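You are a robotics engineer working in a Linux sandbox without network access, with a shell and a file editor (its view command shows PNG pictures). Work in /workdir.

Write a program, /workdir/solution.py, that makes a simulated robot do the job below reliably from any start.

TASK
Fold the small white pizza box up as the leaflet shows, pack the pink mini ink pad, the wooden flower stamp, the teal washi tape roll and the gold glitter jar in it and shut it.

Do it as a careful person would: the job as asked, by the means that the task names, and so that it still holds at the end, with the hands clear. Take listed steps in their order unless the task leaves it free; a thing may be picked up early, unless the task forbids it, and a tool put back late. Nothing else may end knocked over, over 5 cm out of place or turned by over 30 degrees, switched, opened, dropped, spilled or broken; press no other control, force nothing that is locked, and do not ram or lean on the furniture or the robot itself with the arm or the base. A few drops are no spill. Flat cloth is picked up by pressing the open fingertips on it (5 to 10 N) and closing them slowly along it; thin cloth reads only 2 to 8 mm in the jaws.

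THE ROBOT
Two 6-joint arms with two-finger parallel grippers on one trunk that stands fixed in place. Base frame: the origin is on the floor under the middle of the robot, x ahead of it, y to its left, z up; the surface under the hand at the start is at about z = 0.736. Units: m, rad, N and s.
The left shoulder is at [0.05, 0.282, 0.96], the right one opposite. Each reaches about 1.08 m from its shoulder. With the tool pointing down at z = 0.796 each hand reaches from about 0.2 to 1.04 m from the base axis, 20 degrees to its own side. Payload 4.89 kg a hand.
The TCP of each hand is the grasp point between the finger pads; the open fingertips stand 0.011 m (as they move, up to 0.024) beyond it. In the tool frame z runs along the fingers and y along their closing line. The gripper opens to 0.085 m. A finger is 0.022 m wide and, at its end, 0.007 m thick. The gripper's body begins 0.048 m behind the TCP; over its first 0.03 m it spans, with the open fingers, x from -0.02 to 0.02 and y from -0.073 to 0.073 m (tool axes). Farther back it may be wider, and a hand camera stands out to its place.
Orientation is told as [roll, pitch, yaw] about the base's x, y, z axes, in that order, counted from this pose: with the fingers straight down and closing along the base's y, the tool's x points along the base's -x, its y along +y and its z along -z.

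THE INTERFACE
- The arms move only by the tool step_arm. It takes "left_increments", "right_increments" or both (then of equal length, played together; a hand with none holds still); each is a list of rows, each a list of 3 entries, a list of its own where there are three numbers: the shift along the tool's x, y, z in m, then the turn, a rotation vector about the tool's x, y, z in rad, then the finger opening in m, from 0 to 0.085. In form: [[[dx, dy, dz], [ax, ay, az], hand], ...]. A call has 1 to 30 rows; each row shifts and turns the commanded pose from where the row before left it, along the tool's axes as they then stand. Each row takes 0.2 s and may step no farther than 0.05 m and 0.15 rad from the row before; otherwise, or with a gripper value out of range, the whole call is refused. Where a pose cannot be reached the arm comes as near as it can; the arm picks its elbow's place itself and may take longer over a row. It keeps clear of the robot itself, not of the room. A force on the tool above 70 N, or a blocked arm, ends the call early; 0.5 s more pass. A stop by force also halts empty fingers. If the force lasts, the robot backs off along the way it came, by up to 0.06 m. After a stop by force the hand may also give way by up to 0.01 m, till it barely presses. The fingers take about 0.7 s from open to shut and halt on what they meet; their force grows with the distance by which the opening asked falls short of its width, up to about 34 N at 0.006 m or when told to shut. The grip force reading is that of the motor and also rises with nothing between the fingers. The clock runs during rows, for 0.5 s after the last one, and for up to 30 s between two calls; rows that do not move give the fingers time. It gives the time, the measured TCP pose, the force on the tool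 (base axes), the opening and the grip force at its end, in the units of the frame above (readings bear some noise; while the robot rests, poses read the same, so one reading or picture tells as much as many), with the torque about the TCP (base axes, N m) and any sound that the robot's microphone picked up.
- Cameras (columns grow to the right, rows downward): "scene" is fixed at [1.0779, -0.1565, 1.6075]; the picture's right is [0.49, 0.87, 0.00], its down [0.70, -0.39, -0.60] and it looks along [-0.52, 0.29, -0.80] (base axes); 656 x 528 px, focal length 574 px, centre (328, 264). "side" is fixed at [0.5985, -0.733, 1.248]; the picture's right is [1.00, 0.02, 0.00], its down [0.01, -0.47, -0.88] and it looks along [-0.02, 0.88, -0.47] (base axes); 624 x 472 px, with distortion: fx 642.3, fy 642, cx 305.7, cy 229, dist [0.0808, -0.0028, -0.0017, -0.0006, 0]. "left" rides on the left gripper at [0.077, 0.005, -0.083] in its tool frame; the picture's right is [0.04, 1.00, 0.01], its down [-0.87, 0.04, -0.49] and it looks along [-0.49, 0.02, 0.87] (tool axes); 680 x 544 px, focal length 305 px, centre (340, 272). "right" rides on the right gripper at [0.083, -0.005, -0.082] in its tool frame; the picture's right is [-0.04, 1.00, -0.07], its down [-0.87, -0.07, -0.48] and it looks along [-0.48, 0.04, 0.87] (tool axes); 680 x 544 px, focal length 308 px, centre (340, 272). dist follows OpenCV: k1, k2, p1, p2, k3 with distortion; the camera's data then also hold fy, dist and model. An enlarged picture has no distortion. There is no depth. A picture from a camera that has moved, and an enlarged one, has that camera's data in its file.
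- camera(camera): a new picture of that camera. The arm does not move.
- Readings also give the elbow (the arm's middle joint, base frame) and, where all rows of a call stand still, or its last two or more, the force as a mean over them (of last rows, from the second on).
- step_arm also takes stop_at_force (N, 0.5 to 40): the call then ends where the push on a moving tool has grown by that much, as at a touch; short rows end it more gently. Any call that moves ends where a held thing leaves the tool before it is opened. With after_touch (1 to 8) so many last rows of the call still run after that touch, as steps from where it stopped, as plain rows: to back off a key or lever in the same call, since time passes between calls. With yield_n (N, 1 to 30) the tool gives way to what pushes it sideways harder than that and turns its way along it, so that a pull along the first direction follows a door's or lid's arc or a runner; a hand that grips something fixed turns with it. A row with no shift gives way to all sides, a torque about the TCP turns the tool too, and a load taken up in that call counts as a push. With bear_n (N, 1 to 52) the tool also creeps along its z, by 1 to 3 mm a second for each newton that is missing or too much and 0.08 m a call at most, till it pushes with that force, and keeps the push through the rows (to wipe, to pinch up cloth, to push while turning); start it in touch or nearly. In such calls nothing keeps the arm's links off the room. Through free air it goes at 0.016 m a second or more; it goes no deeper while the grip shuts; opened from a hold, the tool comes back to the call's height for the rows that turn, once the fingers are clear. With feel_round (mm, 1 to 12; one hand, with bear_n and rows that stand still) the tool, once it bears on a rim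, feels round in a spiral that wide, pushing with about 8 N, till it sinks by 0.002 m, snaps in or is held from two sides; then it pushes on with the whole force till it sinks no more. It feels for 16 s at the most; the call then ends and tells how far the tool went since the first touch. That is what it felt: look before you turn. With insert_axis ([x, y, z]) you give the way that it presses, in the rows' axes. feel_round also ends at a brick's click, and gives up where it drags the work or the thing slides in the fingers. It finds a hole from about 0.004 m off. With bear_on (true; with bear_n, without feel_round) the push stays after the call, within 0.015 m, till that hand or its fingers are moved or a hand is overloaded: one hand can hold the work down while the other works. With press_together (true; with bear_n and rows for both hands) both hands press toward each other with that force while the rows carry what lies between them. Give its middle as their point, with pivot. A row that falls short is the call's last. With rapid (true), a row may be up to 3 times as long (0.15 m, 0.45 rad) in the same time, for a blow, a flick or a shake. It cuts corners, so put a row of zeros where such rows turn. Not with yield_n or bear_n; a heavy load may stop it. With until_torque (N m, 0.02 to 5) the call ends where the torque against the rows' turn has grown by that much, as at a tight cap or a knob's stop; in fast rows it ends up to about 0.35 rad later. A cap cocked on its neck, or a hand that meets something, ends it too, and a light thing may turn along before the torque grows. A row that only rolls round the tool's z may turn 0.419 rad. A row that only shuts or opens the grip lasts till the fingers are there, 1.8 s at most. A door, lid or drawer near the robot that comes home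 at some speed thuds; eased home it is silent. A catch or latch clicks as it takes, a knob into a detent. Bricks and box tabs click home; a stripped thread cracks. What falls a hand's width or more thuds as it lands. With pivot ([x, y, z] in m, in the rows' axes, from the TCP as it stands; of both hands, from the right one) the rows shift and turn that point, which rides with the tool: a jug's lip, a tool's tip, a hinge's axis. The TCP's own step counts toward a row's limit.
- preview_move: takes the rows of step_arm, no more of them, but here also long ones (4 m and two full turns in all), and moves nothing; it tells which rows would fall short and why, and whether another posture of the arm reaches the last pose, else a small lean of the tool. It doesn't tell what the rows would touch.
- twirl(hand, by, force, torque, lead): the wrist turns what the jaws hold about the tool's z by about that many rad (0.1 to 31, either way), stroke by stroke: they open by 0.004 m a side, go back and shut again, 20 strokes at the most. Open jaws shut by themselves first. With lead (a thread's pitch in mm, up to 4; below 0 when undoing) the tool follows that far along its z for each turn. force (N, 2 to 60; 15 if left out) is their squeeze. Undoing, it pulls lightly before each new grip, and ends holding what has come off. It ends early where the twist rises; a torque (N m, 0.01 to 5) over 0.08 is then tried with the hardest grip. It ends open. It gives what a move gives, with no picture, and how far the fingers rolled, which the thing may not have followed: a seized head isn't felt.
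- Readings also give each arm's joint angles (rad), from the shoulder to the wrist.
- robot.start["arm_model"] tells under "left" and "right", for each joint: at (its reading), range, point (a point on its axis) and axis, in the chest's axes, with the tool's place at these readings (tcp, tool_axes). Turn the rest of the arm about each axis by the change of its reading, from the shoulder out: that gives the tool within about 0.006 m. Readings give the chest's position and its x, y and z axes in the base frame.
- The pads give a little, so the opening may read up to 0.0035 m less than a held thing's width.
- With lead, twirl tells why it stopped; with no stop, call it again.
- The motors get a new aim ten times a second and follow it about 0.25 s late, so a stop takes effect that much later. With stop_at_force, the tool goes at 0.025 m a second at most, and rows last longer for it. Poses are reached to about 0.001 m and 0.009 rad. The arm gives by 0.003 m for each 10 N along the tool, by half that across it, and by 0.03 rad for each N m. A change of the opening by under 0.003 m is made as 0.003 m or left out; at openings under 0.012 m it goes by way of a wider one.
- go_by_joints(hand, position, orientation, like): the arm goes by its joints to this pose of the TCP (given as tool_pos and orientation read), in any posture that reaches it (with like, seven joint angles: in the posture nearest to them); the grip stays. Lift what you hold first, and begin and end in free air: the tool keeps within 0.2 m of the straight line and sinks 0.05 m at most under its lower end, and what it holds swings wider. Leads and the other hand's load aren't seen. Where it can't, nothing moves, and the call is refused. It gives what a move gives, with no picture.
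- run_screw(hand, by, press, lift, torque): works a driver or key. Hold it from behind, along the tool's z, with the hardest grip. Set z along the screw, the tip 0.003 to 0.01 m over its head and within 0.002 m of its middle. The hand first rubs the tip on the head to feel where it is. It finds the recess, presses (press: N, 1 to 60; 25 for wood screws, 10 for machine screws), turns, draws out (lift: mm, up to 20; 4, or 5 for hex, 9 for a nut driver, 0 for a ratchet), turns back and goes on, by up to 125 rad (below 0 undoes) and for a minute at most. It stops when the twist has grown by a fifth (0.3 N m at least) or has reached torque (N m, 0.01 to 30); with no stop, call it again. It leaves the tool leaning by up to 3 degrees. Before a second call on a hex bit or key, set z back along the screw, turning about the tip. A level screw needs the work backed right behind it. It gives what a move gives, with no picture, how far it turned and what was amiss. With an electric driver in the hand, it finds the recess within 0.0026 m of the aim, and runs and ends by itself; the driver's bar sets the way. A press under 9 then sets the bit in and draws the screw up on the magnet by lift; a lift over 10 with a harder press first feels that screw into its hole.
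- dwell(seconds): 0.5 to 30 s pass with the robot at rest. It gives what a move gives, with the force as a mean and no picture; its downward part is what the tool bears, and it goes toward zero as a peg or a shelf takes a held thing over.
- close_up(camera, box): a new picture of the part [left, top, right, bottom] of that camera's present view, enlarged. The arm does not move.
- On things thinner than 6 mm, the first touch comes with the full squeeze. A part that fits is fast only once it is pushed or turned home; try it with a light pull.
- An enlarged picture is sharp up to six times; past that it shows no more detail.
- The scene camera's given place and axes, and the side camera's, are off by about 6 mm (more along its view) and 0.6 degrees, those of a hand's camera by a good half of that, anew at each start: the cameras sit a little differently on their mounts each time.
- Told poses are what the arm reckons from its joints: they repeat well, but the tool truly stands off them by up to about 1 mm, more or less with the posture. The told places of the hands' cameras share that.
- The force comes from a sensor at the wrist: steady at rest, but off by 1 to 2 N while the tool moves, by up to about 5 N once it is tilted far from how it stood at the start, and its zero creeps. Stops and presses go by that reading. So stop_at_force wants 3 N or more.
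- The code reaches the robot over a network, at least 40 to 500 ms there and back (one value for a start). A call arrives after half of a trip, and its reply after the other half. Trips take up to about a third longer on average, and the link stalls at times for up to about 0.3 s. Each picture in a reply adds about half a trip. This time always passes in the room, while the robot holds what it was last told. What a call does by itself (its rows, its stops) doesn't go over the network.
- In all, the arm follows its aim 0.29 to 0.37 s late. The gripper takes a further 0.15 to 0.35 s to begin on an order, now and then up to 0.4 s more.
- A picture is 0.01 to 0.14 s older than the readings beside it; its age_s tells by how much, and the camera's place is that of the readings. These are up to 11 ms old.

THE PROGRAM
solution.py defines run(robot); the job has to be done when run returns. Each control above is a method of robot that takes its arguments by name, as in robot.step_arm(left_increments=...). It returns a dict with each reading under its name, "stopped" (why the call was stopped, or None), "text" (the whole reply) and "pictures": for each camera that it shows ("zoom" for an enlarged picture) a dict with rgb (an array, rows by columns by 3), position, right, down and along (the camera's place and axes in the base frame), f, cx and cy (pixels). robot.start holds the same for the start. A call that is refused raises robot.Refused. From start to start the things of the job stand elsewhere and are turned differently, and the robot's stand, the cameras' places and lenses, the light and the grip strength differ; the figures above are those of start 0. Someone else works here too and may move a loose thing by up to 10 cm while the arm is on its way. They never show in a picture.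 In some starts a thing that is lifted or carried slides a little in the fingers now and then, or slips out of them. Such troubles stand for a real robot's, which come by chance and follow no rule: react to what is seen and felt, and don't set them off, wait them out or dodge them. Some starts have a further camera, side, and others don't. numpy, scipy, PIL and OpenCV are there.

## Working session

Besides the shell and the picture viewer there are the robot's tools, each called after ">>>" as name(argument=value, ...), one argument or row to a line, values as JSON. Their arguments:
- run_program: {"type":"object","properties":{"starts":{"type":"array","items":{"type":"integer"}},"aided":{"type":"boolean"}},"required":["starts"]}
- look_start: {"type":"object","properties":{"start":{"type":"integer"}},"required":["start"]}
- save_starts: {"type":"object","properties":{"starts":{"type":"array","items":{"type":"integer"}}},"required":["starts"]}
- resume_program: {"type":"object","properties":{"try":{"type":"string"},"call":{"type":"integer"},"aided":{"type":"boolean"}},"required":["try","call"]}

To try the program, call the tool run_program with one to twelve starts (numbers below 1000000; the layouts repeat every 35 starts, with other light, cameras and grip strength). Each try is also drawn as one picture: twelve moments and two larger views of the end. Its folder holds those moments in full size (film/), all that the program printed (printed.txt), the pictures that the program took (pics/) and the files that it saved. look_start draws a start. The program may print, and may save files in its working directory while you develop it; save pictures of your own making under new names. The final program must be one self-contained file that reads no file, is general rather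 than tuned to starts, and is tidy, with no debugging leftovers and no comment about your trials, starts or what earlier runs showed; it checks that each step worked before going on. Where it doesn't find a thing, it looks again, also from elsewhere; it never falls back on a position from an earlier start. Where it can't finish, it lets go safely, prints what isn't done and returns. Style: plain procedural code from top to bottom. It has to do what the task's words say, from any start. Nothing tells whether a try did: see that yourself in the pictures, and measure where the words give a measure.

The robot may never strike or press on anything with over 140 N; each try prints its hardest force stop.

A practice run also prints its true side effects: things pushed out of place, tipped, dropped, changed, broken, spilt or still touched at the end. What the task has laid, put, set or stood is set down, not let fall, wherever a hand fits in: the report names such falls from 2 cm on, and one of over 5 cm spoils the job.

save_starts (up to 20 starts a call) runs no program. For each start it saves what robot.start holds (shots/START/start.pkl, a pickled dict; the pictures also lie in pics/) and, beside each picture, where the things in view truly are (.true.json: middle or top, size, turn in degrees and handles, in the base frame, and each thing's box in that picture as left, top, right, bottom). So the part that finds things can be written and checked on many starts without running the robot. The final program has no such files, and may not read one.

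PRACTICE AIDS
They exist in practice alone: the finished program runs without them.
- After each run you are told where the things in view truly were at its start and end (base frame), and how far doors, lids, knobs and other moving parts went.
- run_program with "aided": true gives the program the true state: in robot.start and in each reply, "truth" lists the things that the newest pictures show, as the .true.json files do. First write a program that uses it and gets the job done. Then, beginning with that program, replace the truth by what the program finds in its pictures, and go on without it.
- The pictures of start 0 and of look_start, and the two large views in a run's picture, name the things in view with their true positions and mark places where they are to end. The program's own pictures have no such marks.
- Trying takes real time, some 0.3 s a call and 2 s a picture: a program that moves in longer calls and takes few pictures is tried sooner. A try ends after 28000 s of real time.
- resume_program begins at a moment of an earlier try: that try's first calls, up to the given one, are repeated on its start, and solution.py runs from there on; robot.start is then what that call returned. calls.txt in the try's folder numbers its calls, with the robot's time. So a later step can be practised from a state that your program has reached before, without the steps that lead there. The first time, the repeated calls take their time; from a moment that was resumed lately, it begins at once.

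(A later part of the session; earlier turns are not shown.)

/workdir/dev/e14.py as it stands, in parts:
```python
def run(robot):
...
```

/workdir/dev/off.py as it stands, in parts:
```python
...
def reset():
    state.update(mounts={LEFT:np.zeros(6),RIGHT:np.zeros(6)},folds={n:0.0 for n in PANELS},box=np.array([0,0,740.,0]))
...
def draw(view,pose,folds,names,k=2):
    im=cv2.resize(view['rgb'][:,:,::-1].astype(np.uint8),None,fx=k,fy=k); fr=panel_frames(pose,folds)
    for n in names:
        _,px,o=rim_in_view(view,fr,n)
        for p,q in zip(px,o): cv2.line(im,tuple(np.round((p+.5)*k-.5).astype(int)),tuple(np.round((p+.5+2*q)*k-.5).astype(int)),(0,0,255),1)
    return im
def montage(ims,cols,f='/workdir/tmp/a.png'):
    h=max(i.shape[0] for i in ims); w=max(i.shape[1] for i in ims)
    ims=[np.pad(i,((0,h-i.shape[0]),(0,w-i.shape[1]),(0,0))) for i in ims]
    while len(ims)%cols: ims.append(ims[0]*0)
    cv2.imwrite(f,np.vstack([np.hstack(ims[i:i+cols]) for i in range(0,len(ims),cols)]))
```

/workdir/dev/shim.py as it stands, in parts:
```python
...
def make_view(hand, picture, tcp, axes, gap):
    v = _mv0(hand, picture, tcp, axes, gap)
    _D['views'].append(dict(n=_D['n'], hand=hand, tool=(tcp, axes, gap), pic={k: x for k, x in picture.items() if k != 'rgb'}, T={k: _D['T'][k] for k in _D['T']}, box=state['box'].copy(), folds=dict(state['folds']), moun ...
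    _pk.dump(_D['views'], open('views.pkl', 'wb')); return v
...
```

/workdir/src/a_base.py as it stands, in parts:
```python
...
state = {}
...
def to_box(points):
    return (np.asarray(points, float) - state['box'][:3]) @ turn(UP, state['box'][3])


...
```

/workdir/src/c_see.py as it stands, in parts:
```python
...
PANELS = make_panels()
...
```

```bash
cd /workdir
cut -c1-200 runs/030_start0/printed.txt | tail -22; echo; cut -c1-200 runs/034_start0/printed.txt | tail -22; cat dev/e14.py 2>/dev/null | head -30
```

```text
free LS85 RS84 LBE80 RBE81 LFE80 RFE81 [-0.  1.  2.] t0
MARK ears 50
push r[   0.3 -134.8    4.1] F[  0.8 -20.3   0.6] LS85 RS84 LFE80 RFE81 [-1.  7.  2.] t0
lift r[   0.1 -114.3   38.6] F[ 2.7 -9.3  8.9] LS85 RS84 LFE80 RFE81 WT9 IW55 [-1.  7.  2.] t0
rel r[   0.8 -155.2   53.1] F[ 1.2  0.6 -0.7] LS85 RS84 LFE80 RFE81 IW24 [-1.  7.  2.] t0
MARK lifted 57
v r[   0.4 -141.4   25.5] F[ 0.5 -2.3  1.4] LS85 RS84 LFE80 RFE81 FW3 WT11 IW76 [-0. -0.  2.] t0
r r[  0.3 -65.4  51.9] F[ 1.  -0.6  4.3] LS82 RS82 LFE91 RFE91 FW91 WT9 IW69 [-0. -0.  2.] t0
MARK rolled 60
0.028 r[  0.3 -77.4  52.7] F[1.8 0.5 4.3] LS82 RS82 LFE89 RFE89 FW88 WT11 IW74 [-0. -0.  2.] t0
0 r[  0.2 -69.8  45.6] F[ 0.8 -1.3  4. ] LS82 RS82 LFE91 RFE92 FW91 WT11 IW76 [-0. -0.  2.] t0
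15 r[  0.4 -68.8  36. ] F[ 0.9 -0.6  3.6] LS82 RS82 LFE96 RFE96 FW91 WT12 IW94 [-0. -0.  2.] t0
30 r[  0.4 -69.5  29.4] F[2.1 1.  4.3] LS82 RS82 LFE91 RFE91 FW91 WT12 IW108 [-0. -0.  2.] t0
42 r[  0.6 -70.4  26.5] F[ 1.6 -0.9  4.2] LS82 RS82 LFE90 RFE90 FW90 WT11 IW117 [-0. -0.  2.] t0
52 r[  0.5 -70.9  25.2] F[3.5 1.1 7.1] LS82 RS82 LFE90 RFE90 FW90 WT13 IW120 [-0. -0.  2.] t0
62 r[  0.4 -71.9  24.4] F[ 2.7  1.  10.4] LS83 RS83 LFE90 RFE90 FW90 WT18 IW122 [-0. -1.  2.] t0
71 r[  0.4 -73.3  23.4] F[ 3.4  1.2 11.5] LS84 RS84 LFE90 RFE90 FW90 WT23 IW124 [-0. -1.  2.] t0
MARK astride 72
sq r[  0.4 -75.5  20.9] F[ 1.5  1.6 10.4] LS86 RS86 LFE90 RFE90 FW90 WT34 IW125 [-0. -1.  2.] t0
0.0161
open r[  0.2 -75.   21.9] F[-0.1  1.   2.2] LS86 RS86 LFE89 RFE89 FW88 WT30 IW113 [-0. -1.  2.] t0
MARK front 75

sq r[  0.6 -79.2   9. ] F[-1.2 -1.9  0.1] LS87 RS87 RFE90 FW91 WT56 IW123 [-0. -1.  2.] t0
0.0092
34 l[-48.2 -76.2  50. ] F[ 4.7 -4.3 31.6] r[  0.5 -76.8   8.7] F[-0.8  2.  -0.4] LS87 RS87 RFE90 FW91 WT60 IW120 [0. 1. 2.] t0
0.0125 l[-48.3 -76.   48.9] F[ 4.3 -2.1 28.5] r[  0.8 -76.5  11.2] F[-0.3  2.4  1. ] LS88 RS88 RFE90 FW90 WT70 IW106 [0. 1. 2.] t0
0 l[-48.5 -76.2  48.7] F[ 4.1 -2.2 26.1] r[  0.4 -77.6  10.9] F[2.6 1.9 2.7] LS88 RS88 RFE90 FW90 WT73 IW108 [0. 1. 2.] t0
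  >> ['heard: click, click']
0.0125 l[-48.6 -75.5  47.9] F[ 3.1  0.2 25. ] r[  0.6 -77.9  11.1] F[0.3 0.4 0. ] LS88 RS88 RFE90 FW90 WT81 IW98 [0. 1. 2.] t0 heard: click, click
0 l[-48.6 -75.7  47.8] F[ 1.9 -2.6 26.2] r[ -0.2 -77.7  11.1] F[1.  1.  2.2] LS89 RS89 RFE90 FW90 WT82 IW98 [0. 1. 2.] t0
0.0125 l[-48.7 -75.4  47.8] F[ 1.2 -0.9 24.7] r[  0.3 -78.   10.4] F[ 0.4 -0.2  0.9] LS89 RS89 RFE90 FW91 WT82 IW98 [1. 0. 2.] t0
dict_keys(['stopped', 'text', 'time', 'left_tool_pos', 'left_orientation', 'left_ft_force', 'left_mean force', 'left_ft_torque', 'left_grip_width', 'left_grasp_force', 'left_joint angles', 'left_elbow
open r[  0.2 -77.6  11.9] F[ 0.4  0.1 -0.1] LS89 RS89 RFE90 FW89 WT81 IW98 [1. 0. 2.] t0
up LS89 RS89 RFE90 FW89 WT81 IW98 [1. 0. 2.] t0
MARK front 93
def run(robot):
    begin(robot); S['only']=['LS','RS','LFE','RFE','FW','WT','IW']; h='right'
    mv(h,at((0,-75,10),TR(180),0.024),v=0.003,wait=1)
    mv(h,at((0,-78.2,11),TR(180),0.0),wait=4); rep('sq',h); print(S['r']['right_grip_width'])
    up('left',100)
    P=lambda z: at((-58,-77,z),TR(0,30),0.0,(11,0,0))
    mv('left',[P(70),P(50)])
    for z in (34,):
        r=mv('left',P(z),v=0.002,wait=1); rep(z,'left',h)
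    for g in (.0125,0,.0125,0,.0125):
        mv(h,(None,None,g),wait=3); rep(g,'left',h)
    print(S['r'].keys())
    zoom('side',W(0,-80,25),0.08)
    mv('left',P(70))
    mv(h,(None,None,0.04),wait=3); rep('open',h)
    up(h,100); up('left',100); rep('up'); cam('right')
    zoom('side',W(0,-80,25),0.08)
    mark('front')
```

```bash
cd /workdir && sed -n '/^140 /,/^153/p' runs/043_start0/trace.txt | sed 's/LBE.. RBE.. //;s/true.*//' | cut -c1-200; sed -n '/^145 /,/^159/p' runs/043_start27/trace.txt | sed 's/LBE.. RBE.. //;s/true.*//' | cut -c1-200
```

```text
140 r[  -0.9 -140.7   25.8] F[ 0.2 -4.   1.7] g0.0 LS86 RS85 LFE79 RFE80 FW9 WT12 IW70 
141 r[ -0.2 -64.3  52.3] F[-0.3 -2.2  3.7] g0.0 LS82 RS82 LFE101 RFE101 FW92 WT12 IW64 
142 r[ -0.4 -69.1  53.3] F[ 0.9 -0.7  4.3] g12.8 LS82 RS82 LFE91 RFE91 FW91 WT12 IW67 
143 r[ -0.4 -73.3  53.7] F[-1.   0.6  4.3] g19.6 LS82 RS82 LFE91 RFE91 FW91 WT11 IW67 
144 r[ -0.3 -77.   53.2] F[-1.7  0.1  4.7] g27.5 LS82 RS82 LFE91 RFE91 FW91 WT11 IW68 
145 r[ -0.2 -68.5  45.3] F[ 2.9 -2.3  5. ] g28.8 LS82 RS82 LFE93 RFE93 FW91 WT12 IW72 
146 r[ -0.4 -68.6  37.6] F[ 1.5 -1.2  6.3] g29.3 LS81 RS81 LFE104 RFE104 FW92 WT13 IW92 
147 r[ -0.5 -68.2  36.2] F[ 3.8 -2.1 15.9] g30.8 LS82 RS82 LFE104 RFE104 FW92 WT13 IW95 
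148 r[ -0.5 -68.9  36.4] F[ 6.3 -3.8 23.5] g28.4 LS82 RS82 LFE102 RFE102 FW92 WT12 IW99 
149 r[ -0.4 -70.8  24.7] F[0.6 0.4 2. ] g24.0 LS84 RS84 LFE90 RFE90 FW90 WT9 IW126 
150 r[ -0.3 -70.9  23.8] F[1.3 2.4 4.6] g23.1 LS84 RS84 LFE90 RFE90 FW90 WT9 IW128 
151 r[ -0.2 -71.7  22.9] F[-1.1  5.4  6.7] g22.0 LS84 RS84 LFE90 RFE90 FW90 WT14 IW128 
152 r[ -0.1 -73.7  21.2] F[-0.3  3.8  6.7] g19.6 LS85 RS85 LFE90 RFE90 FW90 WT24 IW126 
153 r[ -0.1 -72.5  11.8] F[-0.5  4.3  2.8] g24.4 LS86 RS86 LFE90 RFE90 FW91 WT25 IW126 
145 r[  -0.3 -140.2   24.2] F[-0.3 -3.5  1.5] g0.0 LS86 RS84 LFE80 RFE81 FW11 WT12 IW67 
146 r[ -0.2 -64.6  51. ] F[-0.2 -2.6  4.7] g0.0 LS82 RS81 LFE108 RFE107 FW92 WT14 IW65 
147 r[ -0.4 -70.2  51.9] F[-0.4 -0.1  5.2] g12.9 LS82 RS81 LFE91 RFE91 FW91 WT13 IW69 
148 r[ -0.5 -72.9  52.4] F[ 0.5 -0.2  4.4] g20.1 LS82 RS81 LFE94 RFE93 FW91 WT12 IW69 
149 r[ -0.2 -77.   52. ] F[0.  0.1 5. ] g28.6 LS82 RS81 LFE91 RFE91 FW91 WT11 IW69 
150 r[ -0.3 -68.8  44.6] F[-0.1 -0.8  5.1] g29.9 LS82 RS81 LFE92 RFE92 FW91 WT12 IW74 
151 r[ -0.4 -68.3  37.5] F[ 1.3 -1.6  7.6] g30.3 LS81 RS81 LFE103 RFE102 FW92 WT12 IW94 
152 r[ -0.3 -68.   36.2] F[ 1.8 -1.6 19.2] g32.0 LS82 RS81 LFE102 RFE100 FW92 WT11 IW98 
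153 r[ -0.6 -70.   31.1] F[ 0.4 -4.7 15.5] g28.9 LS83 RS83 LFE91 RFE91 FW91 WT12 IW121 
154 r[ -0.5 -70.5  29.7] F[ 1.6 -3.  16.8] g27.2 LS84 RS84 LFE91 RFE91 FW91 WT20 IW122 
155 r[ -0.8 -71.8  23.3] F[ 0.6 -1.9  3.2] g20.1 LS85 RS85 LFE90 RFE90 FW91 WT21 IW126 
156 r[ -0.8 -72.   22.9] F[-2.7  2.5  6.9] g19.7 LS85 RS85 LFE90 RFE90 FW90 WT21 IW126 
157 r[ -0.3 -73.3  22.5] F[-0.8  3.9  8. ] g18.4 LS85 RS85 LFE90 RFE90 FW90 WT25 IW126 
158 r[  0.7 -73.3  12.1] F[-0.6  3.1  5.5] g24.8 LS86 RS86 LFE90 RFE90 FW91 WT28 IW126 
159 r[  0.4 -79.3  10.1] F[ 0.6 -1.5 -0.2] g15.6 LS86 RS86 LFE90 RFE90 FW91 WT41 IW126 
```

```bash
cd /workdir && ls runs/043_start0/pics | head -20 | tr '\n' ' '; cat >> dev/off.py <<'EOF'
_AB = {'left side':('side',-1),'right side':('side',1),'left back ear':('back ear',-1),'right back ear':('back ear',1),'left front ear':('front ear',-1),'right front ear':('front ear',1),'back wall':'back','front wall':'front','wall top':'top','inner wall':'inner','lid':'lid','lid flap':'flap','left lid wing':('wing',-1),'right lid wing':('wing',1)}
def run_views(run):
    d=min(glob.glob(f'/workdir/runs/{run}*'),key=len); recs=pickle.load(open(d+'/views.pkl','rb'))
    files=sorted(f for f in glob.glob(d+'/pics/*.png') if '/000_' not in f and f.endswith(('left.png','right.png')))[-len(recs):]
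    out={}
    for r,f in zip(recs,files): r['file']=f; out[r['n']]=r
    return out
def load(R,*ns):
    reset(); r=R[ns[-1]]; state.update(box=r['box'].copy(),folds=dict(r['folds']),mounts=dict(r['mounts']))
    V=[make_view(R[n]['hand'],{**R[n]['pic'],'rgb':cv2.imread(R[n]['file'])[:,:,::-1]},*R[n]['tool']) for n in ns]
    T=r['T']; return V,np.r_[1000*np.array(T['box']['centre'][:2]),r['box'][2],T['box']['yaw']],{**dict.fromkeys(PANELS,0.),**{v:T[k]['now'] for k,v in _AB.items() if k in T}}
EOF
cat > tmp/t4.py <<'EOF'
exec(open('/workdir/dev/off.py').read())
ims=[]
for run,ns in (('043_start3',(48,49)),('043_start0',(109,138,173,174,241,244,245))):
    R=run_views(run)
    for n in ns:
        V,p,f=load(R,n); ims.append(draw(V[0],p,f,[],1)); print(n,V[0]['hand'],to_box(V[0]['eye']))
montage(ims,3)
EOF
python3 tmp/t4.py
```

```text
000_left.json 000_left.png 000_right.json 000_right.png 000_scene.json 000_scene.png 000_side.json 000_side.png 003_left.json 003_left.png 004_right.json 004_right.png 008_left.json 008_left.png 009_right.json 009_right.png 012_left.json 012_left.png 013_right.json 013_right.png 48 -1 [-202.32    4.    220.07]
49 1 [197.55  -5.37 219.57]
109 1 [199.79 -55.57 218.98]
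138 1 [199.93 -54.87 218.08]
173 -1 [-197.25    4.68  233.98]
174 1 [200.54   4.11 218.98]
241 -1 [-194.2   194.5   220.78]
244 -1 [-193.88  195.03  221.58]
245 1 [199.56 196.36 217.68]
```

View /workdir/tmp/a.png

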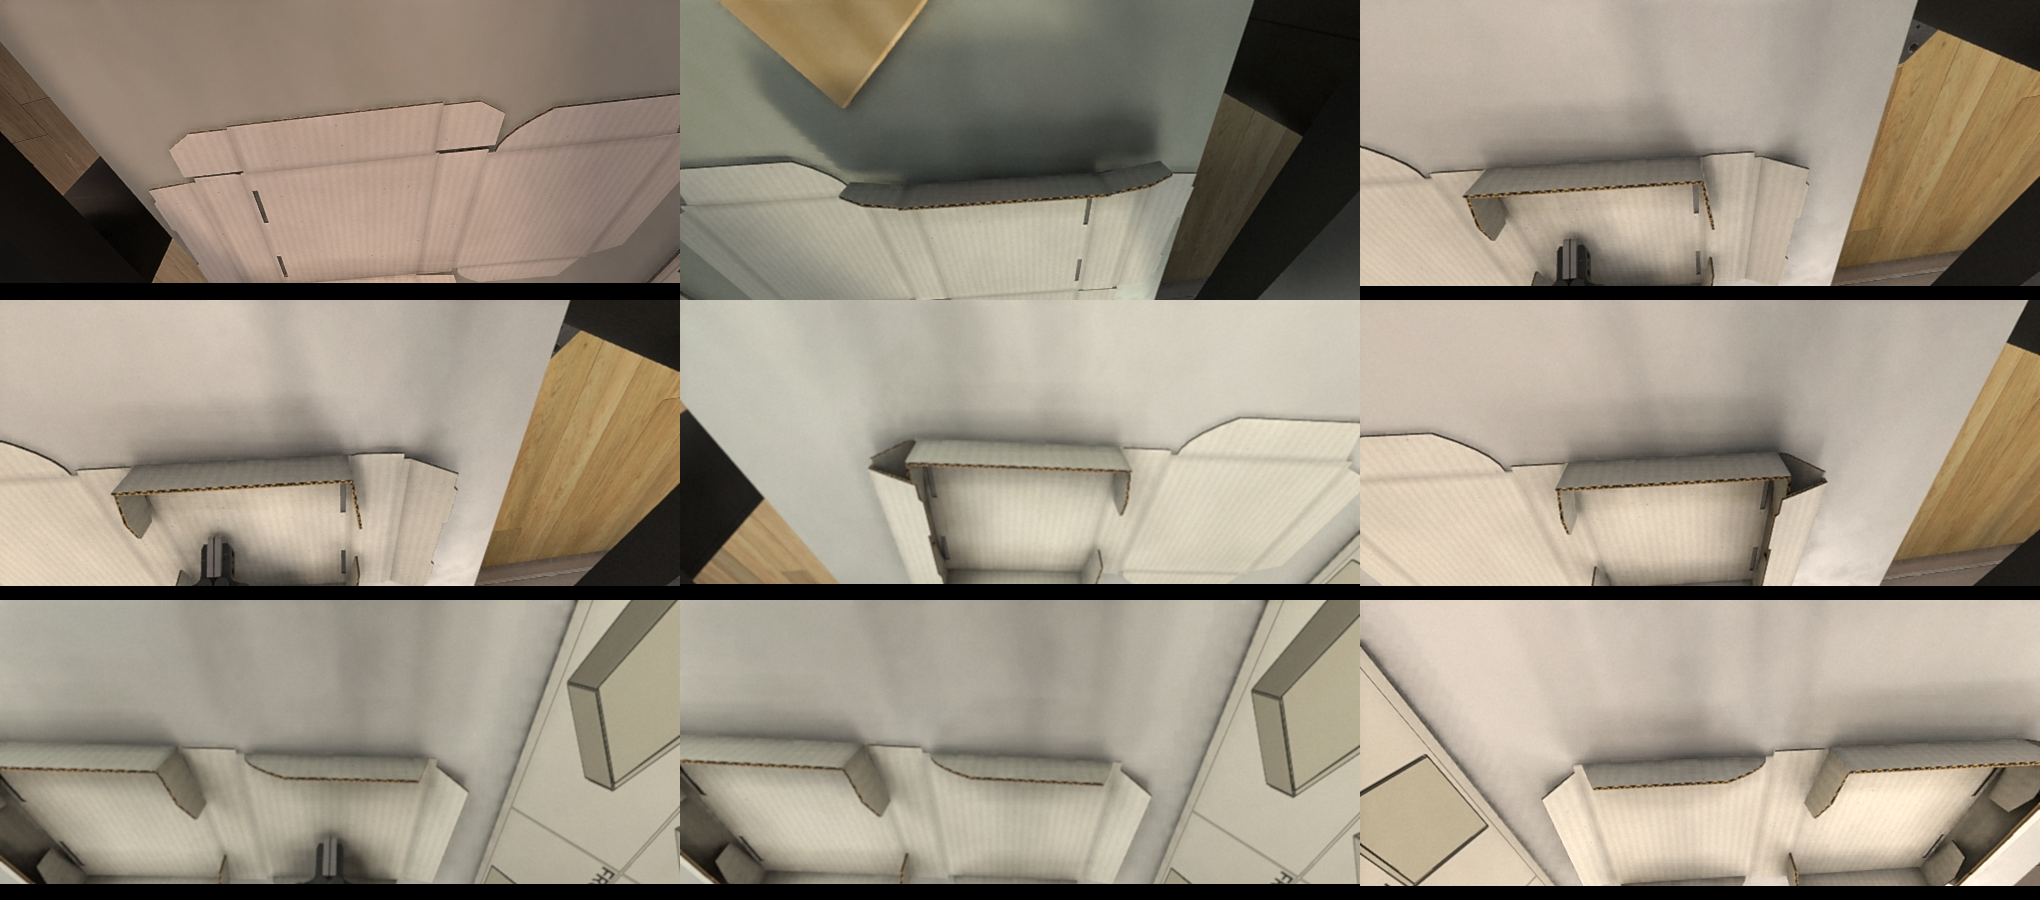

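```bash
cd /workdir && cat > tmp/t5.py <<'EOF'
exec(open('/workdir/dev/off.py').read())
s=pickle.load(open('shots/0/start.pkl','rb'))
m=s['arm_model']['right']; print(m.keys() if hasattr(m,'keys') else m)
for j in m['joints']: print(j)
print(m['tcp'],m['tool_axes'])
EOF
python3 tmp/t5.py; tail -3 runs/043_start27/log.txt | cut -c1-400;  tail -2 runs/043_start27/trace.txt | cut -c1-200
```

```text
dict_keys(['at', 'range', 'point', 'axis', 'slides', 'tcp', 'tool_axes'])
[203 463s] look d [ 0.4 10.2  1.5] q0.91 RW=3 | LS86 RS84 LBE80 RBE80 LFE84 true [-0.3 -1.3  1.7] y-72 t0
[207 467s] look d [-0.7  0.4 -0.1] q0.87 RW=2 | LS86 RS84 LBE80 RBE80 RFE82 true [ 0.3 -0.8  1.7] y-72 t0
[216 492s] look d [0.5 3.8 0.2] q0.89 RW=33 | LS86 RS84 LBE80 RBE80 LFE84 RW33 true [-0.  -1.2  1.7] y-72 t0
217 r[ 92.4 184.4  20.3] F[ 0.1 -0.3 -0.7] g40.1 LS86 RS84 LBE80 RBE80 LFE84 RW33 true [-0.  -1.2  1.7] y-72 t0
218 r[ 50.  183.6  29.2] F[ 5.7  3.5 -0.4] g41.1 LS86 RS84 LBE80 RBE80 RFE82 RW96 true [-0.  -1.2  1.7] y-72 t0Traceback (most recent call last):
  File "/workdir/tmp/t5.py", line 4, in <module>
    for j in m['joints']: print(j)
             ~^^^^^^^^^^
KeyError: 'joints'
```

```bash
cd /workdir && cat > tmp/t5.py <<'EOF'
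exec(open('/workdir/dev/off.py').read())
np.set_printoptions(precision=3)
s=pickle.load(open('shots/0/start.pkl','rb'))
for h in ('right','left'):
    m=s['arm_model'][h]
    for k in m: print(k,np.array(m[k]).round(3).tolist())
EOF
python3 tmp/t5.py; grep '>>' runs/043_start27/log.txt | tail -2 | cut -c1-400; tail -3 runs/043_start27/calls.txt
```

```text
at [0.15, -0.006, 0.0, 1.754, 1.748, 1.571, 0.15]
range [[-2.967, 2.967], [-1.658, 1.955], [0.0, 0.0], [0.035, 2.862], [-1.152, 4.765], [-2.967, 2.967], [-3.054, 3.054]]
point [[0.06, -0.42, 0.0], [0.039, -0.284, 0.0], [0.039, -0.284, 0.0], [0.056, -0.414, 0.425], [0.438, -0.356, 0.356], [0.419, -0.23, 0.356], [0.518, -0.215, 0.256]]
axis [[0.0, 0.0, 1.0], [-0.15, 0.989, 0.0], [0.0, 0.0, 0.0], [-0.15, 0.989, 0.0], [0.15, -0.989, 0.0], [-0.989, -0.15, 0.0], [-0.0, -0.0, -1.0]]
[155 355s] >> ['stopped in row 3 (right hand): the held thing left the tool; the commanded pose is now the measured one']
[191 422s] >> ['stopped in row 7 (right hand): the held thing left the tool; the commanded pose is now the measured one']
216 492.1 s camera
217 496.2 s step_arm
218 499.6 s step_armTraceback (most recent call last):
  File "/workdir/tmp/t5.py", line 6, in <module>
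    for k in m: print(k,np.array(m[k]).round(3).tolist())
                        ~~~~~~~~~~~~~~~~~~~~^^^
numpy._core._exceptions._UFuncOutputCastingError: Cannot cast ufunc 'multiply' output from dtype('float64') to dtype('bool') with casting rule 'same_kind'
```

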